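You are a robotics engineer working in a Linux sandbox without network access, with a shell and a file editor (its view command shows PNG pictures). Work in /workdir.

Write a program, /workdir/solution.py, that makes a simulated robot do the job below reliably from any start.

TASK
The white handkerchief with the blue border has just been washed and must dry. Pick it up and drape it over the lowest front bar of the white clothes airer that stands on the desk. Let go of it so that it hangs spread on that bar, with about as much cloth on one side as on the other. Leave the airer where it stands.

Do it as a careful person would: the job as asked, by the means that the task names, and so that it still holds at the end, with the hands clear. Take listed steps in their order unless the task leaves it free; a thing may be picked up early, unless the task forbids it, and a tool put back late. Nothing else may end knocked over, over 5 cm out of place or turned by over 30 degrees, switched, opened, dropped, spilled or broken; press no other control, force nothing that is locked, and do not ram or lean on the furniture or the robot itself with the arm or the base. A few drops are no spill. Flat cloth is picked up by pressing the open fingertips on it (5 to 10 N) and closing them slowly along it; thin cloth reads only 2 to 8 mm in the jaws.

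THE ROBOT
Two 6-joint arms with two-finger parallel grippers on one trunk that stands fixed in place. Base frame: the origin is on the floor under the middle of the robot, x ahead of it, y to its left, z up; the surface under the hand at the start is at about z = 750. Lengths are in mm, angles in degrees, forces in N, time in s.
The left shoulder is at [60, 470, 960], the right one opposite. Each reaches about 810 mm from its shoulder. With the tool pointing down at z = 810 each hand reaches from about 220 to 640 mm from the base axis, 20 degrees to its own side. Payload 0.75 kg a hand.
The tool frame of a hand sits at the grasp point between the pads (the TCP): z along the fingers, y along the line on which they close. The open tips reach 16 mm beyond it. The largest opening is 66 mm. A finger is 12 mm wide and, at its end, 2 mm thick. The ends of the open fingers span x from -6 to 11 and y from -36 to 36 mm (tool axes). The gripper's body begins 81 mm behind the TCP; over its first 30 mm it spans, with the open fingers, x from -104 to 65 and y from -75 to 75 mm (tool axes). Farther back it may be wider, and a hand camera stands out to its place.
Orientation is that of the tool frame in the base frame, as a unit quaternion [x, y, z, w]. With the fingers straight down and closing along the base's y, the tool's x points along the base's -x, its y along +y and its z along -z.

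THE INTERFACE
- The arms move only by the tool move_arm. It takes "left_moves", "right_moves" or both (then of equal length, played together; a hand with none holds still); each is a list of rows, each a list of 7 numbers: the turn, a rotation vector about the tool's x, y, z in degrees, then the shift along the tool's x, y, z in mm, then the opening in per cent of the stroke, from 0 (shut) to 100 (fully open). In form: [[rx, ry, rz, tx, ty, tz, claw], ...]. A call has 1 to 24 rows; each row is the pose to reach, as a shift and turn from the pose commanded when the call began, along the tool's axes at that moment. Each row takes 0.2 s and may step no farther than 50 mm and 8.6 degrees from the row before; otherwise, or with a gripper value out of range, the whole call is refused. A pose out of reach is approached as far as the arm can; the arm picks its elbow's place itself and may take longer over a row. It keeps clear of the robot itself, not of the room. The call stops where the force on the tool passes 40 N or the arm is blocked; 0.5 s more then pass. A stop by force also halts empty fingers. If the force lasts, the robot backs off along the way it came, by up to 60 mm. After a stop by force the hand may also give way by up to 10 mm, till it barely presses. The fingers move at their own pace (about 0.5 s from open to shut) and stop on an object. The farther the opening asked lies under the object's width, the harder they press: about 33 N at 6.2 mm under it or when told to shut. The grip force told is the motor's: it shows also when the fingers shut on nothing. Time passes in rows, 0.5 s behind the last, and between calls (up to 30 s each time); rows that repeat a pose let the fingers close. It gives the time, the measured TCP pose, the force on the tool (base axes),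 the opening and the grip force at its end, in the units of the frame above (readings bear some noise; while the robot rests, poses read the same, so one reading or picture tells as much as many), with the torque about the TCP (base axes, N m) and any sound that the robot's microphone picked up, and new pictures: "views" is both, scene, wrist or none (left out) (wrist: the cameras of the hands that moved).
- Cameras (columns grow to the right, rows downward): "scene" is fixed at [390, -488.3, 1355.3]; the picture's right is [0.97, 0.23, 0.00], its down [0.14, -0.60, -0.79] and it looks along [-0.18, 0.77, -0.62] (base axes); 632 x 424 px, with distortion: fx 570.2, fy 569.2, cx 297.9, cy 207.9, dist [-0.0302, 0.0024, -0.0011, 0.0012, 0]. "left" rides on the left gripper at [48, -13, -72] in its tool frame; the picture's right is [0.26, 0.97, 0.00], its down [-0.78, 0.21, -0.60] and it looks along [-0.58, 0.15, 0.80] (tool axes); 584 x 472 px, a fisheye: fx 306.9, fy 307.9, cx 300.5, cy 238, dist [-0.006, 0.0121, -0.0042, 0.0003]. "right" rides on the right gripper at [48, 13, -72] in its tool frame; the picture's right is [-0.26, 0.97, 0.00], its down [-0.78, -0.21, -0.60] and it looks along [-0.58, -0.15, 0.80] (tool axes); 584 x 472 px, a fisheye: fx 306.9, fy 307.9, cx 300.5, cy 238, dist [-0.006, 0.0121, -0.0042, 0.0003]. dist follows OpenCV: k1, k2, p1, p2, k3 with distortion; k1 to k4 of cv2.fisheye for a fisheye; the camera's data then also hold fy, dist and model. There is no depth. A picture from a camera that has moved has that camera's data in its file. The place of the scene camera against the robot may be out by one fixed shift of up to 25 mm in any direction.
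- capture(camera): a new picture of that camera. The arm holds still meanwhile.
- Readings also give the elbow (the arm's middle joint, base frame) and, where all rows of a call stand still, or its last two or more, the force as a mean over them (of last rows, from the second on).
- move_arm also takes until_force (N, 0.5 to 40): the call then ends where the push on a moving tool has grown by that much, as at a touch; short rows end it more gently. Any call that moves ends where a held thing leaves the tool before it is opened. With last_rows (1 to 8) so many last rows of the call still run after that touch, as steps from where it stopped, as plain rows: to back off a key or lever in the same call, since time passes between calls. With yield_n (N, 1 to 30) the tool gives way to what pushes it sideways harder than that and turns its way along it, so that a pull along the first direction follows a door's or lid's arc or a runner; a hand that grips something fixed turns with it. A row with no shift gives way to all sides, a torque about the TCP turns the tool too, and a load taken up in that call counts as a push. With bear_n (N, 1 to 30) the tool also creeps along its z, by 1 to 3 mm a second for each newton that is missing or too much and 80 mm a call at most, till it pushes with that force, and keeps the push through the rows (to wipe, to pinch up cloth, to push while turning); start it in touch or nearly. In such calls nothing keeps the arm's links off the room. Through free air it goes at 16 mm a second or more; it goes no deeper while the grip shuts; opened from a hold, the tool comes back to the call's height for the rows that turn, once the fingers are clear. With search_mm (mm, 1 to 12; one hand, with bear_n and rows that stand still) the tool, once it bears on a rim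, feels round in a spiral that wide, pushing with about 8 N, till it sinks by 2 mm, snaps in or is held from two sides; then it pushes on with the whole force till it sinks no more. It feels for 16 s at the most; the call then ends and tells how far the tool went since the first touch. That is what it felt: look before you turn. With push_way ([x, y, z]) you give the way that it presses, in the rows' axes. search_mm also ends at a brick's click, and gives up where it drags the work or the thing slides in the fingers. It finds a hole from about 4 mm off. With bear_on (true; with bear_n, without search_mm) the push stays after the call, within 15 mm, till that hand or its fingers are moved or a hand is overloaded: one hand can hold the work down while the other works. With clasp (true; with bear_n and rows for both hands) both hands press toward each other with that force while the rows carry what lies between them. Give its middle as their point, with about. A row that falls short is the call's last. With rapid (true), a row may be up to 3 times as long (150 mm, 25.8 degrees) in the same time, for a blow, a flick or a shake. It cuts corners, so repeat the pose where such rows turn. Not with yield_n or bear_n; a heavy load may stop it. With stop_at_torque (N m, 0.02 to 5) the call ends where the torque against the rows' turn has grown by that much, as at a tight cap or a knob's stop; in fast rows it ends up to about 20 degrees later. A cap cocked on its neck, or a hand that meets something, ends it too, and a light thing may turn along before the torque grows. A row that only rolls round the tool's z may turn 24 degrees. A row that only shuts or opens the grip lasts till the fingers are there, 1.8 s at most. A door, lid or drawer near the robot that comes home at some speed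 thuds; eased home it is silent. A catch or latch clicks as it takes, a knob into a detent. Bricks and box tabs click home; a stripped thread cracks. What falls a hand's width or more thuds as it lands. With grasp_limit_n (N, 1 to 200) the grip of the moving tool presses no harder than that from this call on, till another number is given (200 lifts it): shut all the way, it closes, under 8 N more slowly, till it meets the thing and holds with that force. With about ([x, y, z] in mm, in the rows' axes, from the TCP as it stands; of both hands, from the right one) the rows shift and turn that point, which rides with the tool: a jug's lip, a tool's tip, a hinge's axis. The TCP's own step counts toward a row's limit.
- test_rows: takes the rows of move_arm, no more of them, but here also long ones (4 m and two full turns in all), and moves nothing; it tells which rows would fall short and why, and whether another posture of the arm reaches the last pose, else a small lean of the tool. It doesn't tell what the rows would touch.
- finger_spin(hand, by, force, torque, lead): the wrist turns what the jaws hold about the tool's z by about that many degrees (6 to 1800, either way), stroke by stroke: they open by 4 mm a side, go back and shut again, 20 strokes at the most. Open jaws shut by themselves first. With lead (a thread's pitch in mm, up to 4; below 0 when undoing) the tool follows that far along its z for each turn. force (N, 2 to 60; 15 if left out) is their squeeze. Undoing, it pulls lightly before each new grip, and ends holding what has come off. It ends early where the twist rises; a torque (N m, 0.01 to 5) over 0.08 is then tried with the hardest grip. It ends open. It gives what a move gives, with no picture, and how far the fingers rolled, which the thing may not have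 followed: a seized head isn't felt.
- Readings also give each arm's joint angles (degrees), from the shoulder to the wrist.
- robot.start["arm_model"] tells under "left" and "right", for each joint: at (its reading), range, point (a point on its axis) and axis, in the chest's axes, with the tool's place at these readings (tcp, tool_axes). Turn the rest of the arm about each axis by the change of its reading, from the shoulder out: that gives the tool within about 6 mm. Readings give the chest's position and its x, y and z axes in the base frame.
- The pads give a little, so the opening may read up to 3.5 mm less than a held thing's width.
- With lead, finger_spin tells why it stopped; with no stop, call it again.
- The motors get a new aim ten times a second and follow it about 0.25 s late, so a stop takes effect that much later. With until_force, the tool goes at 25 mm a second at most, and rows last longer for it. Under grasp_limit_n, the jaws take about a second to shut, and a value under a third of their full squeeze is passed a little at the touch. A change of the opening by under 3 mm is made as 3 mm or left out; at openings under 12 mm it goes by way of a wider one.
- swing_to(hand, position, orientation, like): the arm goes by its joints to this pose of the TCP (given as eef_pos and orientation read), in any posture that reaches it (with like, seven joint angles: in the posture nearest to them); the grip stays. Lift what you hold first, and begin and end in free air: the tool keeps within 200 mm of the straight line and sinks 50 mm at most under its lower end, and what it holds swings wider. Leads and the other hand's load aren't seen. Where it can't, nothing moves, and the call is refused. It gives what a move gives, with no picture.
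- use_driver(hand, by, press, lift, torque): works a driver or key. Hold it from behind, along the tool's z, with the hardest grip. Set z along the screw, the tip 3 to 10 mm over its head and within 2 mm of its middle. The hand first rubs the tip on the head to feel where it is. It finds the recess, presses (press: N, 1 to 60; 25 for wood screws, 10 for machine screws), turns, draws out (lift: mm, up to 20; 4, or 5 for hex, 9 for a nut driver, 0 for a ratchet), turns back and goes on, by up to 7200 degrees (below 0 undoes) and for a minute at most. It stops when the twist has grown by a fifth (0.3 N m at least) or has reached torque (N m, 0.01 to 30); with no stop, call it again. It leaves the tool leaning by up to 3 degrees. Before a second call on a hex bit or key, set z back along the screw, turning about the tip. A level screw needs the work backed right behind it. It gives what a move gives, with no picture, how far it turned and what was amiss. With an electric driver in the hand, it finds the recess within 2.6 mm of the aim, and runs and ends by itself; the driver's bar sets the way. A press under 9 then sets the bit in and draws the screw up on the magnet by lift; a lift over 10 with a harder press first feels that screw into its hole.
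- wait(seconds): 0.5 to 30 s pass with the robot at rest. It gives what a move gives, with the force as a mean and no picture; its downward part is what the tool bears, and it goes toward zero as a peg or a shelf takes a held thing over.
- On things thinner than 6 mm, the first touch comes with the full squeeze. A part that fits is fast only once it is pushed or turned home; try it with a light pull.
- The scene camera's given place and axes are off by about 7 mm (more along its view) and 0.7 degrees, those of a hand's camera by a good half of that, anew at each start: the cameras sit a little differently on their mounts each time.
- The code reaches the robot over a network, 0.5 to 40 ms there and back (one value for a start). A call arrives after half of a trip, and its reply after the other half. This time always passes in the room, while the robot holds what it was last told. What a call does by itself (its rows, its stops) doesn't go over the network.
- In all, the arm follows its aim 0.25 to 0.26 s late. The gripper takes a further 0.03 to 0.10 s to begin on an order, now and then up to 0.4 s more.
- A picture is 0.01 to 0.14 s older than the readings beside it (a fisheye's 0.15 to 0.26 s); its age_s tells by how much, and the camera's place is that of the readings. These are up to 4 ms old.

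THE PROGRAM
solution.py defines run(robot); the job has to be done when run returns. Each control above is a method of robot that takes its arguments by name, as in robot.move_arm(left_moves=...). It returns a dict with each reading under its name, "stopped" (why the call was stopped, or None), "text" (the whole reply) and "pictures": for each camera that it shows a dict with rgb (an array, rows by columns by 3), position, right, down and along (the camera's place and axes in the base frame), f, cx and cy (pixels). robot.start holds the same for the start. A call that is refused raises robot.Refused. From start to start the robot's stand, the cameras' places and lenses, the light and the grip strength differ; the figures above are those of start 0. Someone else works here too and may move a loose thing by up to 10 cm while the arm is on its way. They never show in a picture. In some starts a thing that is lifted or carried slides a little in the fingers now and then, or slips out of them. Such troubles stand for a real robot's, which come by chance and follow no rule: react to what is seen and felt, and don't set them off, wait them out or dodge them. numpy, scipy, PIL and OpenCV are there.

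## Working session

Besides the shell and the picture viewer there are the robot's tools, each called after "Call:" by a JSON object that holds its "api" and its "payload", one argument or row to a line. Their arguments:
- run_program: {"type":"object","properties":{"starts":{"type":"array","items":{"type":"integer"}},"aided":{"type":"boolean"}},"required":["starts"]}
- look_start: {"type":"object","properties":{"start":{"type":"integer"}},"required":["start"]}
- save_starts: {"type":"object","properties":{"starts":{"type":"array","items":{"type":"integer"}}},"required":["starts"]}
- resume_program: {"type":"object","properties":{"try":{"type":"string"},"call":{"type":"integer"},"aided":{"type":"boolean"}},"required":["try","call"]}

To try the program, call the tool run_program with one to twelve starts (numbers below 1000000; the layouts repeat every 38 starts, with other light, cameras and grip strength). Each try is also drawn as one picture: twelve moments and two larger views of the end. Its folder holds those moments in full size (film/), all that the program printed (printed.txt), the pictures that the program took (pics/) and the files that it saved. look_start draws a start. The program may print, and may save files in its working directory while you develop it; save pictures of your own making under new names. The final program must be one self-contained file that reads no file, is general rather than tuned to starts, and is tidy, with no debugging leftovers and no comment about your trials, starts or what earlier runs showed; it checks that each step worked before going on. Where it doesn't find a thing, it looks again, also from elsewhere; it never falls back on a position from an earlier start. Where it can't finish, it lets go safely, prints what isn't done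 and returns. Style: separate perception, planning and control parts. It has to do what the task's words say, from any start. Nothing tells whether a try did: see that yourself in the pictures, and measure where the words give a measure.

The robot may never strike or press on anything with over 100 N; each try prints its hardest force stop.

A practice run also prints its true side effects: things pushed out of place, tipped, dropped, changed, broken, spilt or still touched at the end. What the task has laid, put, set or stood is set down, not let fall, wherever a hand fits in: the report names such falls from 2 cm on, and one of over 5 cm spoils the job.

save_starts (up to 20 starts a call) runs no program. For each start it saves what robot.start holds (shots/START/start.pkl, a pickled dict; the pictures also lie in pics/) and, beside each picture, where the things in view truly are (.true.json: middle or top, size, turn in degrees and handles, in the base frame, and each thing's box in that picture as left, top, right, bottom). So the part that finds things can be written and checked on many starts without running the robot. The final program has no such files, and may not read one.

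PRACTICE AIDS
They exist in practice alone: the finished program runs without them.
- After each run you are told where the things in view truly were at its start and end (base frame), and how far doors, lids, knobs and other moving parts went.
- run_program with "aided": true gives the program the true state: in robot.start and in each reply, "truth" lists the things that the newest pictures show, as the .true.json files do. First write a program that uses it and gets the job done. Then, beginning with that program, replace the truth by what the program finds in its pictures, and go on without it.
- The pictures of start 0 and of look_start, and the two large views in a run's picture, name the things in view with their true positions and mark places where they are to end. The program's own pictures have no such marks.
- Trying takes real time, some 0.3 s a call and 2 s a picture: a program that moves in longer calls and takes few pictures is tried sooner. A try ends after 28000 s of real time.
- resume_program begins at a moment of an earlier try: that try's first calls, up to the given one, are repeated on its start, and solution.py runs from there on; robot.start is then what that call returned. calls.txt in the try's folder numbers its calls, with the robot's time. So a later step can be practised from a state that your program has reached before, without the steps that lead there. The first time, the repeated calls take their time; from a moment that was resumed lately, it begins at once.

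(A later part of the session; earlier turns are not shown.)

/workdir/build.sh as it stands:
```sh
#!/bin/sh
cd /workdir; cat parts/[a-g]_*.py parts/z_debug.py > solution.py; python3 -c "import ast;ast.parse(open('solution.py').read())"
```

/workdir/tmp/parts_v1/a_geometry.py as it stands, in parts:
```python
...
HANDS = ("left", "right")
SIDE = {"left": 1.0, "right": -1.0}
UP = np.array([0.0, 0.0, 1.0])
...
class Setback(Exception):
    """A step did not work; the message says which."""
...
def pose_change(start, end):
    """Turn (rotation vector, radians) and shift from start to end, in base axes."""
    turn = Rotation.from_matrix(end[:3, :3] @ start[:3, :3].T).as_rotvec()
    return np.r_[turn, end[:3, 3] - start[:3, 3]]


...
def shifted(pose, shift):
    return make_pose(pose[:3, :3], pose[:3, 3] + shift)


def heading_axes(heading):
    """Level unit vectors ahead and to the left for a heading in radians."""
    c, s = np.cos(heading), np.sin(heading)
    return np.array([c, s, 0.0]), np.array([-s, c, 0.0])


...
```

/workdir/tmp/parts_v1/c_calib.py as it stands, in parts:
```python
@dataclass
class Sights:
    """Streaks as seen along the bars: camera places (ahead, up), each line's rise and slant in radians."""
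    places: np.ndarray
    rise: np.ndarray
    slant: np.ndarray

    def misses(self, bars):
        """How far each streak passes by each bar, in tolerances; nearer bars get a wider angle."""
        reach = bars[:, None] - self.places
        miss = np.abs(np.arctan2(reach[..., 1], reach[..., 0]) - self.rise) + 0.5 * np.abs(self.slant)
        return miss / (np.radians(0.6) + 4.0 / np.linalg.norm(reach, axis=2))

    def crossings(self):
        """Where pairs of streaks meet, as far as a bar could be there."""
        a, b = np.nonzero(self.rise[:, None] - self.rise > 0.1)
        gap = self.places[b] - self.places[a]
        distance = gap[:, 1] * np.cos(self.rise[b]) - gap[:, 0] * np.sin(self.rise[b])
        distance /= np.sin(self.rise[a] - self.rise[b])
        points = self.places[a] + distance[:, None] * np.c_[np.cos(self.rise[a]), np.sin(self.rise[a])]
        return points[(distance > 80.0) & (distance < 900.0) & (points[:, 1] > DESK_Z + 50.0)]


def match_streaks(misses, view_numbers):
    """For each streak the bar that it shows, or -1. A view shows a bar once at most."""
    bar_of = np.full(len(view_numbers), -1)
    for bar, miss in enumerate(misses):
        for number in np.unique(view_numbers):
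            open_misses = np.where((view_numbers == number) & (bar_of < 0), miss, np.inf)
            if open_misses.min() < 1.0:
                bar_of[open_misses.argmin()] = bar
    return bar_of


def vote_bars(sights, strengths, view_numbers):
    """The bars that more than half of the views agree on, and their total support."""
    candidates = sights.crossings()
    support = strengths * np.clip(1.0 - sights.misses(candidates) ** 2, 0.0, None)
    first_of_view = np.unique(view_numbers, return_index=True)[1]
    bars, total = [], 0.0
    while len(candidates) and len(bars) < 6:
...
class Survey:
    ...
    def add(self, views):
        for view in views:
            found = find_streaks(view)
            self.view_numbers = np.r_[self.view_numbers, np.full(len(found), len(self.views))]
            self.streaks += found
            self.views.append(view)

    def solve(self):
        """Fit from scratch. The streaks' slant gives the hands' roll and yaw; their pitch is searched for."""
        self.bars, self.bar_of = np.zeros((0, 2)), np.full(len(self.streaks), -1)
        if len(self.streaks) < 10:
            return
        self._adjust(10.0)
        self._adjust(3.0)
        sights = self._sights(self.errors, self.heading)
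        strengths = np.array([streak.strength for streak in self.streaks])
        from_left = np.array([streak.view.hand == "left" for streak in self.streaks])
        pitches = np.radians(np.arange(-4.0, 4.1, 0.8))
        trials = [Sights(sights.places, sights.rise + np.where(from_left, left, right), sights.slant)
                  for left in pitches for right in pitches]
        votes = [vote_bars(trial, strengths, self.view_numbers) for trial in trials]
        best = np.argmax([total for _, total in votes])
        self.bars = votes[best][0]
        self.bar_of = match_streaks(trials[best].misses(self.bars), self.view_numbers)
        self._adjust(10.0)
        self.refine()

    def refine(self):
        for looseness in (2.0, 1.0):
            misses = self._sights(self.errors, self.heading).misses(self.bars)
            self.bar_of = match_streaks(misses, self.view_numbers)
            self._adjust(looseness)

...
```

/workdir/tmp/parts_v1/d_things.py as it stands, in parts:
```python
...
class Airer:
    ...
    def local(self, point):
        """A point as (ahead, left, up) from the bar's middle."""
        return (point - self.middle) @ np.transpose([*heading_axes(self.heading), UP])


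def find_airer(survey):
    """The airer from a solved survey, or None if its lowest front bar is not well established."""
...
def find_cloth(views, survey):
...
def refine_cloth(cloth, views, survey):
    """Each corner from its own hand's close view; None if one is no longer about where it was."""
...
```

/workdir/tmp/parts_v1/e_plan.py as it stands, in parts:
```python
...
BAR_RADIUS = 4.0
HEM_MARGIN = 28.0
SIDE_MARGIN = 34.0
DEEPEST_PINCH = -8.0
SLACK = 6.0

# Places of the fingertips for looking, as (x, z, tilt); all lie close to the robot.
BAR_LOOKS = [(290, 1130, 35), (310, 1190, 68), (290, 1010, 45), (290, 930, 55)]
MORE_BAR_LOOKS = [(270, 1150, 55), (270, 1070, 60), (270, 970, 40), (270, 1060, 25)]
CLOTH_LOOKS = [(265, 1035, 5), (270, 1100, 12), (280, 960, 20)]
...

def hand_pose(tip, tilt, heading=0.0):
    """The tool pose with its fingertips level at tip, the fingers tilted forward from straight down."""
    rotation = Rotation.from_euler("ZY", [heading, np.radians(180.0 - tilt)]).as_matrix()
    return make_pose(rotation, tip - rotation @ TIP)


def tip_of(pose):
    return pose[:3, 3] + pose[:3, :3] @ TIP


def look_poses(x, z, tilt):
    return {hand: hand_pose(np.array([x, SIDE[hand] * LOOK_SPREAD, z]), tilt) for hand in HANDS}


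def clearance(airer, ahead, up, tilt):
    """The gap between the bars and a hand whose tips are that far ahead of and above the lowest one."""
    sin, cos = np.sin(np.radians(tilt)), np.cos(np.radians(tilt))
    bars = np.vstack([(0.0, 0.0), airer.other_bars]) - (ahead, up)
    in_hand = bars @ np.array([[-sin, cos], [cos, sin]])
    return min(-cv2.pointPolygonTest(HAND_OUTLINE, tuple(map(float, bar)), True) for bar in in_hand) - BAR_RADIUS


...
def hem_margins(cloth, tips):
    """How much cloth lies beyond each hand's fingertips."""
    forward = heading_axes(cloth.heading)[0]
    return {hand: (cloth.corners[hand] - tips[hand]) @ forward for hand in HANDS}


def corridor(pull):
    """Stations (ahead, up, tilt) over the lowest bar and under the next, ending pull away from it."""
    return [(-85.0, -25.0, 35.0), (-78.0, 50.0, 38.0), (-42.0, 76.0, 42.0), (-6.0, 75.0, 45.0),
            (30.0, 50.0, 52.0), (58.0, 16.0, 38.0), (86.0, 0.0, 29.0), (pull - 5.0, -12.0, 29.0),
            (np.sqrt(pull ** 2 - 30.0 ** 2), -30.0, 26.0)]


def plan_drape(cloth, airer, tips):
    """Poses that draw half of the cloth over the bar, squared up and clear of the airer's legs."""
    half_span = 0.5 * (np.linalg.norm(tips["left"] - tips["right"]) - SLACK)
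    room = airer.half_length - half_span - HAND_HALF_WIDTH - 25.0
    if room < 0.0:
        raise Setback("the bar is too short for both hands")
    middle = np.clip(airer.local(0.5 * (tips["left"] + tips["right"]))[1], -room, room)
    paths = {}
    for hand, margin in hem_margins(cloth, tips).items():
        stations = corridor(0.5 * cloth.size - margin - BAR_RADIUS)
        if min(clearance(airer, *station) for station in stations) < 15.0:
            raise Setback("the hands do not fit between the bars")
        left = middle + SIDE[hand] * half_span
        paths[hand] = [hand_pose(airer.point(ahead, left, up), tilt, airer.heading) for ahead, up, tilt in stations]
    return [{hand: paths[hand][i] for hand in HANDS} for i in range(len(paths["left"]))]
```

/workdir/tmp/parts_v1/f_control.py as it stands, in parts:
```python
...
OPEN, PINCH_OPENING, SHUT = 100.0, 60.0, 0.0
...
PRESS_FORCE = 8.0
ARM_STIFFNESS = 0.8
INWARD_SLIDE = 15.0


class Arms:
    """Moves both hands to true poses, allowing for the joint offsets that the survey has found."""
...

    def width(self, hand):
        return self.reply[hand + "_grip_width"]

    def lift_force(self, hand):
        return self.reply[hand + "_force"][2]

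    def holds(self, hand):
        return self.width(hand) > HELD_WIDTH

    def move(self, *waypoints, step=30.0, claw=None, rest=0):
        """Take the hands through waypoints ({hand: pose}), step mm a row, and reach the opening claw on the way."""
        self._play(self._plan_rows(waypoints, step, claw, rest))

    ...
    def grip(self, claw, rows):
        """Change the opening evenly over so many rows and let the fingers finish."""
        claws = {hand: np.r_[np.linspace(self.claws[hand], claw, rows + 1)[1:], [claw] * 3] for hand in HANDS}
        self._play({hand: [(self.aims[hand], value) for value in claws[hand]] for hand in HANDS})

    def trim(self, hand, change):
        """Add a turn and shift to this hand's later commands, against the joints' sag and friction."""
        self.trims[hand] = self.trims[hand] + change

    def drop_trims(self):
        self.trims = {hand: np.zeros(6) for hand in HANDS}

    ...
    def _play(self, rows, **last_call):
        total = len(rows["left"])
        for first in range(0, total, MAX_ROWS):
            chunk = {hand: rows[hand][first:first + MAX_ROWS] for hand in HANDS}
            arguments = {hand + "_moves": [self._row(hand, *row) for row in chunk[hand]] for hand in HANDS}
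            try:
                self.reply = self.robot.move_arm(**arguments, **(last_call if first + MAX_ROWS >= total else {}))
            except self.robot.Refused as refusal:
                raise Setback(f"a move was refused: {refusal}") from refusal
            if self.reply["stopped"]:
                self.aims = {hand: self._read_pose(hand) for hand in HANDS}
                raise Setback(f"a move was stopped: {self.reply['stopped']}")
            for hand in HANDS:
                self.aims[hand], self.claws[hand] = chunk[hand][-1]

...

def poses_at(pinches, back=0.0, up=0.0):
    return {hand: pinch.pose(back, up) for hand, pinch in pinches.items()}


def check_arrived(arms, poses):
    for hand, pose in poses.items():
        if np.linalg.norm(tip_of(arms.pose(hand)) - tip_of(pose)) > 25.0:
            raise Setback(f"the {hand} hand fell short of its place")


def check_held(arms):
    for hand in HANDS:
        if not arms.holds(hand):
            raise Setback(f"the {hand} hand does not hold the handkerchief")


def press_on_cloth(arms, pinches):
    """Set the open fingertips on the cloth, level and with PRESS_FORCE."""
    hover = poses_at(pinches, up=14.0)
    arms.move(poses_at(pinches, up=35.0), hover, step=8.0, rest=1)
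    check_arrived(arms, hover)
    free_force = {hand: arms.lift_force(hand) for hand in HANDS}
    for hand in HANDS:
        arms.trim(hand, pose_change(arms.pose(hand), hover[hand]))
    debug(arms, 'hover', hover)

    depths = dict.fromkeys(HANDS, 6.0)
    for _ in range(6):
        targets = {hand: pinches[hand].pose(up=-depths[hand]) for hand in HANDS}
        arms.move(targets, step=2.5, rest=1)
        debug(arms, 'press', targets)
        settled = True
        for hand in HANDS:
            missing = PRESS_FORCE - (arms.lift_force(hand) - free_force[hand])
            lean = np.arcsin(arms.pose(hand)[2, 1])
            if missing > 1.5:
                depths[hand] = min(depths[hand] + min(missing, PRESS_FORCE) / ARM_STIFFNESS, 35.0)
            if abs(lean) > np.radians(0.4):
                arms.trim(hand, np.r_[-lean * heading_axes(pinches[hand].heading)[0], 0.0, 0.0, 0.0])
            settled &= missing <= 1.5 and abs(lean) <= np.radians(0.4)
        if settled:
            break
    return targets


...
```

```bash
cd /workdir && df -h . | tail -1 && python3 - <<'EOF'
import re
p='parts/c_calib.py'; s=open(p).read()
s=s.replace("np.arange(-4.0, 4.1, 0.8)","np.arange(-6.4, 6.5, 0.8)")
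open(p,'w').write(s)

p='parts/e_plan.py'; s=open(p).read()
s=s.replace('''def hand_pose(tip, tilt, heading=0.0):
    """The tool pose with its fingertips level at tip, the fingers tilted forward from straight down."""
    rotation = Rotation.from_euler("ZY", [heading, np.radians(180.0 - tilt)]).as_matrix()
''','''def hand_pose(tip, tilt, heading=0.0, roll=0.0):
    """The tool pose with its fingertips at tip, the fingers tilted forward from straight down."""
    rotation = Rotation.from_euler("ZXY", [heading, np.radians(roll), np.radians(180.0 - tilt)]).as_matrix()
''')
a=s.index('@dataclass\nclass Pinch'); b=s.index('def corridor')
s=s[:a]+'''@dataclass
class Pinch:
    """Where one hand pinches the cloth, and how much cloth lies beyond that point."""
    side: float
    point: np.ndarray
    tilt: float
    heading: float
    hem_margin: float

    def pose(self, back=0.0, up=0.0, inward=0.0, rock=0.0):
        """The hand drawn back along its fingers, raised, slid inward and rocked onto its inner finger."""
        tip = self.point + up * UP - self.side * inward * heading_axes(self.heading)[1]
        pose = hand_pose(tip, self.tilt, self.heading, self.side * rock)
        return shifted(pose, -back * pose[:3, 2])


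def poses_at(pinches, **offsets):
    return {hand: pinch.pose(**offsets) for hand, pinch in pinches.items()}


def plan_pinches(cloth, airer):
    """Inside each far corner, no deeper under the bar than the hand fits, tilted as the bar demands."""
    forward, leftward = heading_axes(cloth.heading)
    pinches = {}
    for hand, corner in cloth.corners.items():
        point = corner - HEM_MARGIN * forward - SIDE[hand] * SIDE_MARGIN * leftward
        too_deep = max(airer.local(point)[0] - DEEPEST_PINCH, 0.0)
        point = point - too_deep * forward
        ahead, _, up = airer.local(point)
        tilt = next((tilt for tilt in (15.0, 25.0, 35.0) if clearance(airer, ahead, up, tilt) > 45.0), 37.0)
        pinches[hand] = Pinch(SIDE[hand], point, tilt, cloth.heading, HEM_MARGIN + too_deep)
    return pinches


def plan_closing(pinches, depths, rock):
    """Poses for the time in which the fingers shut.

    The hands slide inward, so that their inner fingers do not pull the cloth from each other.
    They rock from the inner to the outer finger, so that both touch it at some time and raise a fold.
    """
    shares = np.linspace(0.0, 1.0, 13)
    rocks = rock * np.interp(shares, [0.0, 0.65, 1.0], [1.0, -0.5, 0.15])
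    return [{hand: pinch.pose(up=-depths[hand], inward=share * INWARD_SLIDE, rock=angle)
             for hand, pinch in pinches.items()} for share, angle in zip(shares, rocks)]


'''+s[b:]
s=s.replace('def plan_drape(cloth, airer, tips):','def plan_drape(cloth, airer, pinches, tips):')
s=s.replace('''    for hand, margin in hem_margins(cloth, tips).items():
        stations = corridor(0.5 * cloth.size - margin - BAR_RADIUS)''','''    for hand, pinch in pinches.items():
        stations = corridor(0.5 * cloth.size - pinch.hem_margin - BAR_RADIUS)''')
s=s.replace('SLACK = 6.0\n','INWARD_SLIDE = 15.0\nSLACK = 6.0\n')
open(p,'w').write(s)

p='parts/f_control.py'; s=open(p).read()
s=s.replace('INWARD_SLIDE = 15.0\n','')
s=s[:s.index('def poses_at')]+'''def check_arrived(arms, poses):
    for hand, pose in poses.items():
        if np.linalg.norm(arms.tip(hand) - tip_of(pose)) > 25.0:
            raise Setback(f"the {hand} hand fell short of its place")


def check_held(arms):
    for hand in HANDS:
        if not arms.holds(hand):
            raise Setback(f"the {hand} hand does not hold the handkerchief")


def go_back(arms, route, **options):
    """Return to the start of a route of waypoints from the leg that the hands are on."""
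    here = np.ravel([arms.tip(hand) for hand in HANDS])
    places = np.array([np.ravel([tip_of(poses[hand]) for hand in HANDS]) for poses in route])
    legs = np.diff(places, axis=0)
    shares = np.clip(np.sum((here - places[:-1]) * legs, axis=1) / np.sum(legs ** 2, axis=1), 0.0, 1.0)
    leg = np.linalg.norm(places[:-1] + shares[:, None] * legs - here, axis=1).argmin()
    arms.move(*route[leg::-1], **options)


def press_on_cloth(arms, pinches, rock):
    """Set the open fingertips on the cloth with PRESS_FORCE. Returns how far below it each hand aims."""
    hover = poses_at(pinches, up=14.0, rock=rock)
    arms.move(poses_at(pinches, up=35.0), hover, step=8.0, rest=1)
    check_arrived(arms, hover)
    free_force = {hand: arms.lift_force(hand) for hand in HANDS}
    for hand in HANDS:
        arms.trim(hand, pose_change(arms.pose(hand), hover[hand]))
    debug(arms, 'hover', hover)

    depths = dict.fromkeys(HANDS, 6.0)
    for _ in range(6):
        arms.move({hand: pinches[hand].pose(up=-depths[hand], rock=rock) for hand in HANDS}, step=2.5, rest=1)
        debug(arms, 'press')
        missing = {hand: PRESS_FORCE - (arms.lift_force(hand) - free_force[hand]) for hand in HANDS}
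        if max(missing.values()) < 1.5:
            return depths
        for hand in HANDS:
            depths[hand] += np.clip(missing[hand], 0.0, PRESS_FORCE) / ARM_STIFFNESS
    raise Setback("the fingertips did not meet the desk")


def pinch_cloth(arms, pinches, rock):
    """Shut both hands on a fold each. If one gets none, smooth the cloth out again."""
    closing = plan_closing(pinches, press_on_cloth(arms, pinches, rock), rock)
    arms.move(*closing[1:], claw=SHUT, rest=3)
    debug(arms, 'shut')
    if not all(arms.holds(hand) for hand in HANDS):
        arms.move(*closing[::-1], claw=PINCH_OPENING, rest=1)
        raise Setback("a hand raised no fold in the handkerchief")


'''
s=s.replace('''    def width(self, hand):''','''    def tip(self, hand):
        return tip_of(self.pose(hand))

    def width(self, hand):''')
s=s.replace('''            if self.reply["stopped"]:
''','''            record(self)
            if self.reply["stopped"]:
''')
open(p,'w').write(s)
EOF
cat > parts/g_job.py <<'EOF'
# ------------------------------------------------------------------- the job

ROCKS = (3.0, 4.5, 2.0, 6.0)


def survey_airer(arms):
    """Draw the hands back to the robot and look at the airer until its lowest front bar is found."""
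    nearest = BAR_LOOKS[0][0]
    arms.move({hand: shifted(arms.pose(hand), [min(nearest - arms.pose(hand)[0, 3], 0.0), 0.0, 0.0])
               for hand in HANDS}, claw=OPEN)
    for looks in (BAR_LOOKS, MORE_BAR_LOOKS):
        for look in looks + CLOTH_LOOKS[:1]:
            arms.survey.add(arms.look(look_poses(*look)))
        arms.survey.solve()
        note('survey', np.bincount(arms.survey.bar_of + 1), np.degrees(arms.survey.heading).round(1))
        if find_airer(arms.survey):
            return
    raise Setback("the airer's lowest front bar was not found")


def locate_cloth(arms):
    views = []
    for look in CLOTH_LOOKS:
        views += arms.look(look_poses(*look), claw=OPEN)
        cloth = find_cloth(views, arms.survey)
        if cloth:
            return cloth
    raise Setback("the handkerchief's far corners were not found")


def close_in(arms, cloth, route):
    """Come up to the far corners, looking again on the way. Returns the cloth and the airer as seen last."""
    airer = find_airer(arms.survey)
    for back in (150.0, 65.0):
        route.append(poses_at(plan_pinches(cloth, airer), back=back))
        views = arms.look(route[-1], step=20.0, claw=PINCH_OPENING)
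        arms.survey.add(views)
        arms.survey.refine()
        airer, cloth = find_airer(arms.survey) or airer, refine_cloth(cloth, views, arms.survey)
        if cloth is None:
            raise Setback("the handkerchief is not where it was seen")
    return cloth, airer


def carry_over_bar(arms, path):
    for first, last in ((0, 1), (1, 3), (3, 6), (6, len(path))):
        arms.move(*path[first:last], step=11.0)
        debug(arms, 'carry', path[last - 1])
        check_held(arms)
        check_arrived(arms, path[last - 1])


def drape(arms, rock):
    """One attempt. It ends with the hands open and back at the robot, whether it works or not."""
    cloth = locate_cloth(arms)
    route = [look_poses(*CLOTH_LOOKS[0])]
    try:
        cloth, airer = close_in(arms, cloth, route)
        pinches = plan_pinches(cloth, airer)
        note('airer', airer.middle.round(), np.degrees(airer.heading).round(1), airer.half_length, 'cloth', cloth.corners, cloth.size, [(p.tilt, p.hem_margin) for p in pinches.values()])
        route.append(poses_at(pinches, up=35.0))
        route.append(poses_at(pinches))
        pinch_cloth(arms, pinches, rock)
        arms.drop_trims()
        tips = {hand: arms.tip(hand) for hand in HANDS}
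        held = {hand: hand_pose(tips[hand], pinches[hand].tilt, pinches[hand].heading) for hand in HANDS}
        lifted = {hand: shifted(held[hand], 25.0 * UP - 15.0 * held[hand][:3, 2]) for hand in HANDS}
        path = [lifted] + plan_drape(cloth, airer, pinches, tips)
        try:
            carry_over_bar(arms, path)
        except Setback as setback:
            note('SETBACK in carry', setback, arms.reply['text'][:300]); debug(arms, 'lost')
            arms.look(arms_here(arms))
            go_back(arms, [held] + path, step=11.0)
            raise
        route = [route[0]] + path[2:]
    finally:
        arms.drop_trims()
        arms.grip(PINCH_OPENING, 2)
        go_back(arms, route, step=14.0)
    return cloth, airer


def run(robot):
    arms = Arms(robot)
    try:
        survey_airer(arms)
    except Setback as setback:
        print("Not done:", setback)
        return
    for rock in ROCKS:
        try:
            cloth, airer = drape(arms, rock)
            break
        except Setback as setback:
            print("Setback:", setback)
            note('SETBACK', setback)
    else:
        return
    for look in CLOTH_LOOKS:
        views = arms.look(look_poses(*look), claw=OPEN)
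    keep(errors=arms.survey.errors, heading=arms.survey.heading, airer=vars(airer), cloth=vars(cloth))


EOF
cat > parts/z_debug.py <<'EOF'
LOG = open('log.txt', 'w'); KEEP = {'replies': []}
np.set_printoptions(linewidth=200, suppress=True, precision=1)
def note(*a): print(*a, file=LOG, flush=True)
def keep(**k):
    import pickle
    KEEP.update(k); pickle.dump(KEEP, open('keep.pkl', 'wb'))
def bare(r):
    r = dict(r); r['pictures'] = {c: {k: v for k, v in p.items() if k != 'rgb'} for c, p in (r.get('pictures') or {}).items()}
    return r
def record(arms):
    KEEP['replies'].append(bare(arms.reply)); keep(start=bare(arms.robot.start))
def arms_here(arms): return {h: arms.pose(h) for h in HANDS}
def debug(arms, tag, targets=None):
    for h in HANDS:
        p = arms.pose(h)
        e = pose_change(targets[h], p) * np.r_[[57.3] * 3, 1, 1, 1] if targets else ''
        note(tag, h[0], arms.reply['time'], 'tip', tip_of(p), 'lean %.1f' % np.degrees(np.arcsin(p[2, 1])), e, 'F', arms.reply[h + '_force'], 'w', arms.width(h))
EOF
./build.sh
```

```text
/dev/vda        252G  2.4G   79G   3% /
```

Call:
{"api": "run_program", "payload": {
  "starts": [9,20,21,22,23,24,25,26,27,28,29,30]
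}}

```text
start 9: the program ran to its end; ended at 128 s after 43 calls; force stops 0; side effects: none; picture: runs/021_start9/film.png
truly, at the start (base frame, mm): white handkerchief middle [292.0, 1.0, 750.0], its own corners [[142.0, 143.0, 721.0], [147.0, -157.0, 742.0], [451.0, -142.0, 751.0], [428.0, 168.0, 751.0]], 93% lying open; spray bottle middle [680.0, -435.0, 885.0], turned -70.0 degrees; blue check shirt middle [602.0, 417.0, 767.0], its own corners (two of the hem, then the upper outer ends) [[647.0, 238.0, 761.0], [792.0, 469.0, 753.0], [679.0, 543.0, 754.0], [498.0, 288.0, 751.0]], the middle of its top edge [708.0, 352.0, 751.0], 32% lying open
truly, at the end (base frame, mm): white handkerchief middle [443.0, 13.0, 804.0], its own corners [[383.0, 175.0, 752.0], [367.0, -127.0, 752.0], [480.0, -145.0, 751.0], [492.0, 166.0, 752.0]], 39% lying open
truly, parts that move: lint roller drum turns from 0 (shut) to 360 (open) degrees: -0 at the start, -0 to -0 on the way, -0 at the end; spray bottle trigger turns from 0 (shut) to 20 (open) degrees: -0 at the start, -0 to -0 on the way, -0 at the end; blue peg arm turns from 0 (shut) to 22 (open) degrees: -0 at the start, -0 to -0 on the way, -0 at the end; red peg arm turns from 0 (shut) to 22 (open) degrees: -0 at the start, -0 to -0 on the way, -0 at the end; green peg arm turns from 0 (shut) to 22 (open) degrees: -0 at the start, -0 to -0 on the way, -0 at the end
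Setback: a hand raised no fold in the handkerchief
Setback: a hand raised no fold in the handkerchief

start 20: the program ran to its end; ended at 127 s after 45 calls; force stops 0; side effects: none; picture: runs/021_start20/film.png
truly, at the start (base frame, mm): white handkerchief middle [292.0, -49.0, 750.0], its own corners [[142.0, 93.0, 721.0], [147.0, -207.0, 742.0], [451.0, -192.0, 751.0], [428.0, 118.0, 751.0]], 93% lying open
truly, at the end (base frame, mm): white handkerchief middle [447.0, -37.0, 805.0], its own corners [[396.0, 124.0, 752.0], [374.0, -176.0, 752.0], [500.0, -192.0, 751.0], [505.0, 118.0, 752.0]], 38% lying open
truly, parts that move: lint roller drum turns from 0 (shut) to 360 (open) degrees: -0 at the start, -0 to -0 on the way, -0 at the end; blue peg arm turns from 0 (shut) to 22 (open) degrees: -0 at the start, -0 to -0 on the way, -0 at the end; red peg arm turns from 0 (shut) to 22 (open) degrees: -0 at the start, -0 to -0 on the way, -0 at the end; green peg arm turns from 0 (shut) to 22 (open) degrees: -0 at the start, -0 to -0 on the way, -0 at the end
Setback: a hand raised no fold in the handkerchief
Setback: a hand raised no fold in the handkerchief

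start 21: the program ran to its end; ended at 89 s after 35 calls; force stops 0; side effects: none; picture: runs/021_start21/film.png
truly, at the start (base frame, mm): white handkerchief middle [292.0, 1.0, 750.0], its own corners [[142.0, 143.0, 721.0], [147.0, -157.0, 742.0], [451.0, -142.0, 751.0], [428.0, 168.0, 751.0]], 93% lying open; spray bottle trigger middle [667.0, -401.0, 975.0], turned to -0.0 degrees (shut 0.0, open 20.0)
truly, at the end (base frame, mm): white handkerchief middle [443.0, 7.0, 804.0], its own corners [[383.0, 163.0, 752.0], [371.0, -138.0, 752.0], [477.0, -142.0, 751.0], [482.0, 167.0, 752.0]], 36% lying open
truly, parts that move: spray bottle trigger turns from 0 (shut) to 20 (open) degrees: -0 at the start, -0 to -0 on the way, -0 at the end; lint roller drum turns from 0 (shut) to 360 (open) degrees: -0 at the start, -0 to -0 on the way, -0 at the end; blue peg arm turns from 0 (shut) to 22 (open) degrees: -0 at the start, -0 to -0 on the way, -0 at the end; red peg arm turns from 0 (shut) to 22 (open) degrees: -0 at the start, -0 to -0 on the way, -0 at the end; green peg arm turns from 0 (shut) to 22 (open) degrees: -0 at the start, -0 to -0 on the way, -0 at the end
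Setback: a hand raised no fold in the handkerchief

start 22: the program ran to its end; ended at 57 s after 23 calls; force stops 0; side effects: none; picture: runs/021_start22/film.png
truly, at the start (base frame, mm): white handkerchief middle [242.0, -49.0, 750.0], its own corners [[92.0, 93.0, 721.0], [97.0, -207.0, 742.0], [401.0, -192.0, 751.0], [378.0, 118.0, 751.0]], 93% lying open; spray bottle trigger middle [617.0, -451.0, 975.0], turned to -0.0 degrees (shut 0.0, open 20.0); blue check shirt middle [552.0, 367.0, 767.0], its own corners (two of the hem, then the upper outer ends) [[597.0, 188.0, 761.0], [742.0, 419.0, 753.0], [629.0, 493.0, 754.0], [448.0, 238.0, 751.0]], the middle of its top edge [658.0, 302.0, 751.0], 32% lying open; clothes airer middle [595.0, -120.0, 1399.0], turned -90.0 degrees; spray bottle middle [630.0, -485.0, 885.0], turned -70.0 degrees
truly, at the end (base frame, mm): white handkerchief middle [392.0, -38.0, 805.0], its own corners [[333.0, 120.0, 752.0], [318.0, -181.0, 752.0], [444.0, -190.0, 751.0], [427.0, 120.0, 751.0]], 38% lying open; blue check shirt middle [552.0, 367.0, 767.0], its own corners (two of the hem, then the upper outer ends) [[597.0, 188.0, 761.0], [742.0, 419.0, 753.0], [629.0, 493.0, 754.0], [448.0, 238.0, 751.0]], the middle of its top edge [658.0, 302.0, 751.0], 32% lying open
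truly, parts that move: spray bottle trigger turns from 0 (shut) to 20 (open) degrees: -0 at the start, -0 to -0 on the way, -0 at the end; lint roller drum turns from 0 (shut) to 360 (open) degrees: -0 at the start, -0 to -0 on the way, -0 at the end; blue peg arm turns from 0 (shut) to 22 (open) degrees: -0 at the start, -0 to -0 on the way, -0 at the end; red peg arm turns from 0 (shut) to 22 (open) degrees: -0 at the start, -0 to -0 on the way, -0 at the end; green peg arm turns from 0 (shut) to 22 (open) degrees: -0 at the start, -0 to -0 on the way, -0 at the end

start 23: the program ran to its end; ended at 58 s after 22 calls; force stops 0; side effects: none; picture: runs/021_start23/film.png
truly, at the start (base frame, mm): white handkerchief middle [292.0, -49.0, 750.0], its own corners [[142.0, 93.0, 721.0], [147.0, -207.0, 742.0], [451.0, -192.0, 751.0], [428.0, 118.0, 751.0]], 93% lying open; spray bottle trigger middle [667.0, -451.0, 975.0], turned to -0.0 degrees (shut 0.0, open 20.0); spray bottle middle [680.0, -485.0, 885.0], turned -70.0 degrees; iron heat dial middle [515.0, -610.0, 834.0], turned to 0.0 degrees (shut 0.0, open 270.0); iron middle [515.0, -595.0, 831.0], turned -90.0 degrees
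truly, at the end (base frame, mm): white handkerchief middle [441.0, -43.0, 804.0], its own corners [[384.0, 118.0, 752.0], [370.0, -184.0, 752.0], [475.0, -200.0, 751.0], [489.0, 110.0, 751.0]], 36% lying open
truly, parts that move: spray bottle trigger turns from 0 (shut) to 20 (open) degrees: -0 at the start, -0 to -0 on the way, -0 at the end; iron heat dial turns from 0 (shut) to 270 (open) degrees: 0 at the start, 0 to 0 on the way, 0 at the end; lint roller drum turns from 0 (shut) to 360 (open) degrees: -0 at the start, -0 to -0 on the way, -0 at the end; blue peg arm turns from 0 (shut) to 22 (open) degrees: -0 at the start, -0 to -0 on the way, -0 at the end; red peg arm turns from 0 (shut) to 22 (open) degrees: -0 at the start, -0 to -0 on the way, -0 at the end; green peg arm turns from 0 (shut) to 22 (open) degrees: -0 at the start, -0 to -0 on the way, -0 at the end

start 24: the program ran to its end; ended at 58 s after 23 calls; force stops 0; side effects: none; picture: runs/021_start24/film.png
truly, at the start (base frame, mm): white handkerchief middle [242.0, -49.0, 750.0], its own corners [[92.0, 93.0, 721.0], [97.0, -207.0, 742.0], [401.0, -192.0, 751.0], [378.0, 118.0, 751.0]], 93% lying open; blue check shirt middle [552.0, 367.0, 767.0], its own corners (two of the hem, then the upper outer ends) [[597.0, 188.0, 761.0], [742.0, 419.0, 753.0], [629.0, 493.0, 754.0], [448.0, 238.0, 751.0]], the middle of its top edge [658.0, 302.0, 751.0], 32% lying open; clothes airer middle [595.0, -121.0, 1399.0], turned -90.0 degrees
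truly, at the end (base frame, mm): white handkerchief middle [394.0, -47.0, 805.0], its own corners [[331.0, 110.0, 752.0], [320.0, -191.0, 752.0], [439.0, -196.0, 751.0], [441.0, 112.0, 752.0]], 39% lying open; blue check shirt middle [552.0, 367.0, 767.0], its own corners (two of the hem, then the upper outer ends) [[597.0, 188.0, 761.0], [742.0, 419.0, 753.0], [629.0, 493.0, 754.0], [448.0, 238.0, 751.0]], the middle of its top edge [658.0, 302.0, 751.0], 32% lying open
truly, parts that move: spray bottle trigger turns from 0 (shut) to 20 (open) degrees: -0 at the start, -0 to -0 on the way, -0 at the end; lint roller drum turns from 0 (shut) to 360 (open) degrees: -0 at the start, -0 to -0 on the way, -0 at the end; blue peg arm turns from 0 (shut) to 22 (open) degrees: -0 at the start, -0 to -0 on the way, -0 at the end; red peg arm turns from 0 (shut) to 22 (open) degrees: -0 at the start, -0 to -0 on the way, -0 at the end; green peg arm turns from 0 (shut) to 22 (open) degrees: -0 at the start, -0 to -0 on the way, -0 at the end

start 25: the program ran to its end; ended at 92 s after 34 calls; force stops 0; side effects: none; picture: runs/021_start25/film.png
truly, at the start (base frame, mm): white handkerchief middle [292.0, -49.0, 750.0], its own corners [[142.0, 93.0, 721.0], [147.0, -207.0, 742.0], [451.0, -192.0, 751.0], [428.0, 118.0, 751.0]], 93% lying open
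truly, at the end (base frame, mm): white handkerchief middle [449.0, -30.0, 805.0], its own corners [[428.0, 138.0, 755.0], [369.0, -156.0, 752.0], [491.0, -195.0, 751.0], [513.0, 114.0, 751.0]], 36% lying open
truly, parts that move: spray bottle trigger turns from 0 (shut) to 20 (open) degrees: -0 at the start, -0 to -0 on the way, -0 at the end; lint roller drum turns from 0 (shut) to 360 (open) degrees: -0 at the start, -0 to -0 on the way, -0 at the end; blue peg arm turns from 0 (shut) to 22 (open) degrees: -0 at the start, -0 to -0 on the way, -0 at the end; red peg arm turns from 0 (shut) to 22 (open) degrees: -0 at the start, -0 to -0 on the way, -0 at the end; green peg arm turns from 0 (shut) to 22 (open) degrees: -0 at the start, -0 to -0 on the way, -0 at the end
Setback: a hand raised no fold in the handkerchief

start 26: the program ran to its end; ended at 59 s after 23 calls; force stops 0; side effects: none; picture: runs/021_start26/film.png
truly, at the start (base frame, mm): white handkerchief middle [242.0, -49.0, 750.0], its own corners [[92.0, 93.0, 721.0], [97.0, -207.0, 742.0], [401.0, -192.0, 751.0], [378.0, 118.0, 751.0]], 93% lying open; spray bottle trigger middle [617.0, -451.0, 975.0], turned to -0.0 degrees (shut 0.0, open 20.0); spray bottle middle [630.0, -485.0, 885.0], turned -70.0 degrees; iron heat dial middle [465.0, -610.0, 834.0], turned to 0.0 degrees (shut 0.0, open 270.0)
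truly, at the end (base frame, mm): white handkerchief middle [399.0, -39.0, 805.0], its own corners [[354.0, 125.0, 752.0], [317.0, -173.0, 752.0], [451.0, -200.0, 751.0], [462.0, 113.0, 751.0]], 40% lying open; blue check shirt middle [551.0, 367.0, 767.0], its own corners (two of the hem, then the upper outer ends) [[597.0, 188.0, 761.0], [742.0, 419.0, 753.0], [629.0, 493.0, 754.0], [448.0, 239.0, 751.0]], the middle of its top edge [658.0, 302.0, 751.0], 32% lying open
truly, parts that move: spray bottle trigger turns from 0 (shut) to 20 (open) degrees: -0 at the start, -0 to -0 on the way, -0 at the end; iron heat dial turns from 0 (shut) to 270 (open) degrees: 0 at the start, 0 to 0 on the way, 0 at the end; lint roller drum turns from 0 (shut) to 360 (open) degrees: -0 at the start, -0 to -0 on the way, -0 at the end; blue peg arm turns from 0 (shut) to 22 (open) degrees: -0 at the start, -0 to -0 on the way, -0 at the end; red peg arm turns from 0 (shut) to 22 (open) degrees: -0 at the start, -0 to -0 on the way, -0 at the end; green peg arm turns from 0 (shut) to 22 (open) degrees: -0 at the start, -0 to -0 on the way, -0 at the end

start 27: the program ran to its end; ended at 121 s after 44 calls; force stops 0; side effects: none; picture: runs/021_start27/film.png
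truly, at the start (base frame, mm): white handkerchief middle [292.0, -49.0, 750.0], its own corners [[142.0, 93.0, 721.0], [147.0, -207.0, 742.0], [451.0, -192.0, 751.0], [428.0, 118.0, 751.0]], 93% lying open; spray bottle trigger middle [667.0, -451.0, 975.0], turned to -0.0 degrees (shut 0.0, open 20.0); blue check shirt middle [602.0, 367.0, 767.0], its own corners (two of the hem, then the upper outer ends) [[647.0, 188.0, 761.0], [792.0, 419.0, 753.0], [679.0, 493.0, 754.0], [498.0, 238.0, 751.0]], the middle of its top edge [708.0, 302.0, 751.0], 32% lying open
truly, at the end (base frame, mm): white handkerchief middle [446.0, -35.0, 805.0], its own corners [[386.0, 118.0, 751.0], [382.0, -182.0, 752.0], [502.0, -181.0, 751.0], [487.0, 125.0, 751.0]], 37% lying open
truly, parts that move: spray bottle trigger turns from 0 (shut) to 20 (open) degrees: -0 at the start, -0 to -0 on the way, -0 at the end; lint roller drum turns from 0 (shut) to 360 (open) degrees: -0 at the start, -0 to -0 on the way, -0 at the end; blue peg arm turns from 0 (shut) to 22 (open) degrees: -0 at the start, -0 to -0 on the way, -0 at the end; red peg arm turns from 0 (shut) to 22 (open) degrees: -0 at the start, -0 to -0 on the way, -0 at the end; green peg arm turns from 0 (shut) to 22 (open) degrees: -0 at the start, -0 to -0 on the way, -0 at the end
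Setback: a hand raised no fold in the handkerchief
Setback: a hand raised no fold in the handkerchief

start 28: the program ran to its end; ended at 58 s after 23 calls; force stops 0; side effects: none; picture: runs/021_start28/film.png
truly, at the start (base frame, mm): white handkerchief middle [242.0, -49.0, 750.0], its own corners [[92.0, 93.0, 721.0], [97.0, -207.0, 742.0], [401.0, -192.0, 751.0], [378.0, 118.0, 751.0]], 93% lying open; blue check shirt middle [552.0, 367.0, 767.0], its own corners (two of the hem, then the upper outer ends) [[597.0, 188.0, 761.0], [742.0, 419.0, 753.0], [629.0, 493.0, 754.0], [448.0, 238.0, 751.0]], the middle of its top edge [658.0, 302.0, 751.0], 32% lying open; clothes airer middle [595.0, -120.0, 1399.0], turned -90.0 degrees
truly, at the end (base frame, mm): white handkerchief middle [395.0, -44.0, 805.0], its own corners [[342.0, 114.0, 752.0], [325.0, -186.0, 752.0], [425.0, -200.0, 751.0], [456.0, 113.0, 751.0]], 36% lying open; blue check shirt middle [552.0, 367.0, 767.0], its own corners (two of the hem, then the upper outer ends) [[597.0, 188.0, 761.0], [742.0, 419.0, 753.0], [629.0, 493.0, 754.0], [448.0, 238.0, 751.0]], the middle of its top edge [658.0, 302.0, 751.0], 32% lying open
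truly, parts that move: lint roller drum turns from 0 (shut) to 360 (open) degrees: -0 at the start, -0 to -0 on the way, -0 at the end; blue peg arm turns from 0 (shut) to 22 (open) degrees: -0 at the start, -0 to -0 on the way, -0 at the end; red peg arm turns from 0 (shut) to 22 (open) degrees: -0 at the start, -0 to -0 on the way, -0 at the end; green peg arm turns from 0 (shut) to 22 (open) degrees: -0 at the start, -0 to -0 on the way, -0 at the end

start 29: the program ran to its end; ended at 59 s after 23 calls; force stops 0; side effects: none; picture: runs/021_start29/film.png
truly, at the start (base frame, mm): white handkerchief middle [292.0, -49.0, 750.0], its own corners [[142.0, 93.0, 721.0], [147.0, -207.0, 742.0], [451.0, -192.0, 751.0], [428.0, 118.0, 751.0]], 93% lying open; blue check shirt middle [602.0, 367.0, 767.0], its own corners (two of the hem, then the upper outer ends) [[647.0, 188.0, 761.0], [792.0, 419.0, 753.0], [679.0, 493.0, 754.0], [498.0, 238.0, 751.0]], the middle of its top edge [708.0, 302.0, 751.0], 32% lying open
truly, at the end (base frame, mm): white handkerchief middle [443.0, -41.0, 805.0], its own corners [[387.0, 115.0, 752.0], [370.0, -185.0, 753.0], [497.0, -193.0, 751.0], [477.0, 119.0, 752.0]], 36% lying open
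truly, parts that move: spray bottle trigger turns from 0 (shut) to 20 (open) degrees: -0 at the start, -0 to -0 on the way, -0 at the end; lint roller drum turns from 0 (shut) to 360 (open) degrees: -0 at the start, -0 to -0 on the way, -0 at the end; blue peg arm turns from 0 (shut) to 22 (open) degrees: -0 at the start, -0 to -0 on the way, -0 at the end; red peg arm turns from 0 (shut) to 22 (open) degrees: -0 at the start, -0 to -0 on the way, -0 at the end; green peg arm turns from 0 (shut) to 22 (open) degrees: -0 at the start, -0 to -0 on the way, -0 at the end

start 30: the program ran to its end; ended at 57 s after 23 calls; force stops 0; side effects: none; picture: runs/021_start30/film.png
truly, at the start (base frame, mm): white handkerchief middle [242.0, -49.0, 750.0], its own corners [[92.0, 93.0, 721.0], [97.0, -207.0, 742.0], [401.0, -192.0, 751.0], [378.0, 118.0, 751.0]], 93% lying open; spray bottle trigger middle [617.0, -451.0, 975.0], turned to -0.0 degrees (shut 0.0, open 20.0); clothes airer middle [595.0, -120.0, 1399.0], turned -90.0 degrees; spray bottle middle [630.0, -485.0, 885.0], turned -70.0 degrees
truly, at the end (base frame, mm): white handkerchief middle [397.0, -39.0, 805.0], its own corners [[345.0, 120.0, 752.0], [326.0, -180.0, 752.0], [450.0, -192.0, 751.0], [455.0, 118.0, 753.0]], 39% lying open; blue check shirt middle [552.0, 367.0, 767.0], its own corners (two of the hem, then the upper outer ends) [[597.0, 188.0, 761.0], [742.0, 419.0, 753.0], [629.0, 493.0, 754.0], [448.0, 238.0, 751.0]], the middle of its top edge [658.0, 302.0, 751.0], 32% lying open
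truly, parts that move: spray bottle trigger turns from 0 (shut) to 20 (open) degrees: -0 at the start, -0 to -0 on the way, -0 at the end; lint roller drum turns from 0 (shut) to 360 (open) degrees: -0 at the start, -0 to -0 on the way, -0 at the end; blue peg arm turns from 0 (shut) to 22 (open) degrees: -0 at the start, -0 to -0 on the way, -0 at the end; red peg arm turns from 0 (shut) to 22 (open) degrees: -0 at the start, -0 to -0 on the way, -0 at the end; green peg arm turns from 0 (shut) to 22 (open) degrees: -0 at the start, -0 to -0 on the way, -0 at the end
```

```bash
cd /workdir && for s in 9 20 21 22 23 24 25 26 27 28 29 30; do echo -n "$s: "; grep -E "^shut" runs/021_start$s/log.txt | awk '{for(i=1;i<=NF;i++) if($i=="lean") l=$(i+1); printf "%s lean %s w %s | ", $2, l, $NF}'; echo; done; grep -vE "^carry" runs/021_start20/log.txt | cut -c1-170
```

```text
9: l lean 0.3 w 0.0 | r lean 0.0 w 1.7 | l lean 0.3 w 0.0 | r lean -0.4 w 1.7 | l lean -0.2 w 1.7 | r lean 0.1 w 1.7 | 
20: l lean 0.0 w 0.0 | r lean -0.3 w 0.0 | l lean 0.1 w 0.0 | r lean -0.4 w 0.0 | l lean -0.5 w 1.9 | r lean 0.2 w 1.9 | 
21: l lean 0.0 w 0.0 | r lean -0.1 w 3.8 | l lean 0.4 w 6.3 | r lean -0.3 w 1.6 | 
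22: l lean 0.0 w 7.4 | r lean 0.1 w 2.1 | 
23: l lean 0.1 w 1.7 | r lean 0.1 w 1.5 | 
24: l lean 0.2 w 5.5 | r lean 0.1 w 1.7 | 
25: l lean 0.0 w 1.4 | r lean -0.3 w 0.0 | l lean 0.2 w 1.4 | r lean -0.5 w 1.4 | 
26: l lean -0.1 w 2.1 | r lean -0.1 w 1.8 | 
27: l lean -0.2 w 5.0 | r lean 0.3 w 0.0 | l lean 0.1 w 0.0 | r lean 0.0 w 2.0 | l lean -0.4 w 1.8 | r lean 0.0 w 1.5 | 
28: l lean 0.2 w 1.5 | r lean -0.3 w 1.7 | 
29: l lean -0.0 w 1.4 | r lean 0.0 w 1.8 | 
30: l lean -0.2 w 2.6 | r lean -0.4 w 1.9 | 
survey [25  8 10 10  8  8] 0.0
airer [445. -89. 865.] 0.1 250.0 cloth {'left': array([416.3, 107.3, 751. ]), 'right': array([ 442.3, -196. ,  751. ])} 304.44557988433843 [(37.0, 28.0), (37.0, 28.0)]
hover l 24.7 tip [392.2  71.8 769.6] lean 2.5 [-0.5 -0.1  0.2  0.9  0.8  4.6] F [-6.0, 15.4, 3.9] w 39.0
hover r 24.7 tip [ 412.5 -164.6  769.4] lean -2.6 [ 0.4  0.  -0.3  1.  -0.2  4.4] F [-5.9, -9.2, 5.0] w 39.7
press l 27.4 tip [394.4  69.  750.7] lean 2.7  F [-6.5, 14.3, 10.8] w 38.7
press r 27.4 tip [ 413.4 -163.5  747.5] lean -2.9  F [-5.1, -9.4, 8.1] w 39.4
press l 28.7 tip [394.7  68.6 750.6] lean 2.6  F [-4.8, 12.1, 10.6] w 38.7
press r 28.7 tip [ 415.8 -160.9  746.9] lean -2.4  F [-7.5, -8.5, 14.7] w 39.0
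shut l 32.3 tip [396.6  53.9 749.5] lean 0.0  F [-5.7, 14.7, 10.4] w 0.0
shut r 32.3 tip [ 415.5 -147.8  746. ] lean -0.3  F [-2.3, -7.0, 11.1] w 0.0
SETBACK a hand raised no fold in the handkerchief
airer [ 445. -129.  864.] 0.1 290.0 cloth {'left': array([412.3, 111.3, 751. ]), 'right': array([ 444.3, -189.3,  751. ])} 302.36475397182863 [(37.0, 28.0), (37.0, 28.0)]
hover l 58.4 tip [389.8  74.8 768.8] lean 4.0 [-0.4 -0.1  0.   1.6  0.3  3.9] F [-6.0, 14.8, 4.8] w 39.7
hover r 58.4 tip [ 414.3 -158.9  769.3] lean -4.0 [ 0.5 -0.1 -0.3  1.4 -0.5  4.3] F [-5.7, -9.9, 4.9] w 39.0
press l 61.1 tip [390.1  74.2 751.2] lean 4.4  F [-5.9, 12.5, 10.7] w 39.4
press r 61.1 tip [ 414.3 -158.1  747.4] lean -4.3  F [-6.9, -8.9, 6.8] w 39.0
press l 62.5 tip [390.6  73.3 751.2] lean 4.1  F [-6.7, 11.5, 11.9] w 39.4
press r 62.5 tip [ 416.7 -155.3  746.9] lean -4.2  F [-5.8, -9.4, 14.1] w 38.7
shut l 66.0 tip [393.9  58.6 749.7] lean 0.1  F [-5.5, 15.7, 10.0] w 0.0
shut r 66.0 tip [ 417.1 -142.1  745.5] lean -0.4  F [-3.7, -10.0, 11.5] w 0.0
SETBACK a hand raised no fold in the handkerchief
airer [ 445. -129.  864.] 0.2 290.0 cloth {'left': array([410.3, 115.3, 751. ]), 'right': array([ 444.3, -187.3,  751. ])} 304.57037136121943 [(37.0, 28.0), (37.0, 28.0)]
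hover l 92.7 tip [386.9  78.5 768.9] lean 1.7 [-0.3 -0.   0.2  0.5  0.2  3.9] F [-5.6, 14.0, 4.5] w 39.4
hover r 92.7 tip [ 413.2 -157.9  769.1] lean -1.6 [ 0.4 -0.1 -0.3  0.5 -1.3  4.1] F [-6.4, -9.3, 5.3] w 39.0
press l 95.4 tip [387.6  78.4 750.5] lean 1.9  F [-6.9, 11.6, 8.6] w 39.4
press r 95.4 tip [ 414.4 -155.6  746.8] lean -2.2  F [-6.2, -9.1, 5.4] w 39.0
press l 97.0 tip [390.6  75.7 750. ] lean 1.5  F [-6.1, 10.7, 12.9] w 39.0
press r 97.0 tip [ 418.1 -151.1  746.2] lean -1.4  F [-6.9, -8.6, 15.9] w 38.7
shut l 100.5 tip [394.1  61.6 749.7] lean -0.5  F [-5.7, 15.1, 12.0] w 1.9
shut r 100.5 tip [ 419.  -138.8  745.5] lean 0.2  F [-4.8, -10.2, 14.0] w 1.9
```

```bash
cd /workdir && for s in 9 21 25 27 22 23 24; do echo "== $s"; grep -E "^(press|shut)" runs/021_start$s/log.txt | cut -c1-120 | awk '/^shut l/{print p1; print p2} /^shut/{print; if(++n==2) exit} {p1=p2; p2=$0}'; done; ls runs/021_start20/pics | tr '\n' ' '
```

```text
== 9
press l 27.3 tip [411.1 127.5 753.6] lean 2.7  F [-6.9, 11.6, 13.4] w 38.8
press r 27.3 tip [ 430.5 -109.9  754.6] lean -2.5  F [-7.8, -11.1, 14.4] w 38.8
shut l 30.9 tip [413.4 112.9 752.5] lean 0.3  F [-5.6, 11.7, 10.8] w 0.0
shut r 30.9 tip [431.2 -95.9 753.9] lean 0.0  F [-5.1, -13.6, 11.3] w 1.7
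== 21
press l 28.0 tip [401.  121.2 748.2] lean 2.8  F [-7.4, 11.8, 12.3] w 38.9
press r 28.0 tip [ 418.9 -108.4  749.5] lean -2.7  F [-7.1, -9.2, 14.5] w 38.9
shut l 31.6 tip [403.2 105.9 747.1] lean 0.0  F [-5.8, 14.1, 10.8] w 0.0
shut r 31.6 tip [419.8 -94.5 748.8] lean -0.1  F [-4.9, -12.2, 12.7] w 3.8
== 25
press l 29.1 tip [405.7  79.  753.8] lean 2.6  F [-5.7, 9.3, 12.8] w 38.9
press r 29.1 tip [ 421.8 -163.8  749. ] lean -2.7  F [-6.7, -6.9, 11.4] w 38.9
shut l 32.6 tip [408.6  65.9 753.1] lean 0.0  F [-5.3, 14.1, 12.3] w 1.4
shut r 32.6 tip [ 422.3 -150.8  748.3] lean -0.3  F [-5.9, -10.6, 10.2] w 0.0
== 27
press l 27.7 tip [403.4  67.8 753.8] lean 2.7  F [-6.5, 11.8, 11.7] w 39.3
press r 27.7 tip [ 420.7 -165.7  752.6] lean -2.5  F [-7.6, -11.6, 14.7] w 38.6
shut l 31.3 tip [405.5  52.7 752.8] lean -0.2  F [-5.4, 14.6, 10.1] w 5.0
shut r 31.3 tip [ 421.3 -152.3  751.7] lean 0.3  F [-4.5, -11.0, 11.2] w 0.0
== 22
press l 27.4 tip [343.6  73.9 748.7] lean 2.6  F [-5.6, 12.8, 14.1] w 39.6
press r 27.4 tip [ 365.9 -142.5  749.4] lean -2.7  F [-7.4, -9.4, 13.8] w 38.9
shut l 31.0 tip [346.6  58.4 748.2] lean 0.0  F [-3.4, 11.7, 10.3] w 7.4
shut r 31.0 tip [ 365.5 -129.8  748.4] lean 0.1  F [-2.0, -10.2, 10.4] w 2.1
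== 23
press l 27.7 tip [409.2  75.8 754.6] lean 2.8  F [-6.8, 12.4, 12.6] w 38.6
press r 27.7 tip [ 431.  -159.   752.6] lean -2.5  F [-7.5, -11.1, 13.5] w 38.6
shut l 31.2 tip [411.7  61.9 753.7] lean 0.1  F [-6.4, 14.6, 10.8] w 1.7
shut r 31.2 tip [ 430.8 -145.   751.7] lean 0.1  F [-7.6, -12.7, 11.2] w 1.5
== 24
press l 27.6 tip [346.9  70.7 752.5] lean 2.7  F [-5.3, 12.3, 13.6] w 39.5
press r 27.6 tip [ 367.7 -152.9  750.1] lean -2.4  F [-6.0, -8.9, 15.8] w 39.5
shut l 31.2 tip [349.9  56.2 751.5] lean 0.2  F [-3.7, 13.8, 11.8] w 5.5
shut r 31.2 tip [ 367.7 -138.6  749.6] lean 0.1  F [-2.9, -11.1, 13.4] w 1.7
000_left.json 000_left.png 000_right.json 000_right.png 000_scene.json 000_scene.png 002_left.json 002_left.png 002_right.json 002_right.png 003_left.json 003_left.png 003_right.json 003_right.png 005_left.json 005_left.png 005_right.json 005_right.png 006_left.json 006_left.png 006_right.json 006_right.png 007_left.json 007_left.png 007_right.json 007_right.png 009_left.json 009_left.png 009_right.json 009_right.png 010_left.json 010_left.png 010_right.json 010_right.png 012_left.json 012_left.png 012_right.json 012_right.png 025_left.json 025_left.png 025_right.json 025_right.png 026_left.json 026_left.png 026_right.json 026_right.png 028_left.json 028_left.png 028_right.json 028_right.png 041_left.json 041_left.png 041_right.json 041_right.png 042_left.json 042_left.png 042_right.json 042_right.png 044_left.json 044_left.png 044_right.json 044_right.png 060_left.json 060_left.png 060_right.json 060_right.png 061_left.json 061_left.png 061_right.json 061_right.png 062_left.json 062_left.png 062_right.json 062_right.png 
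```

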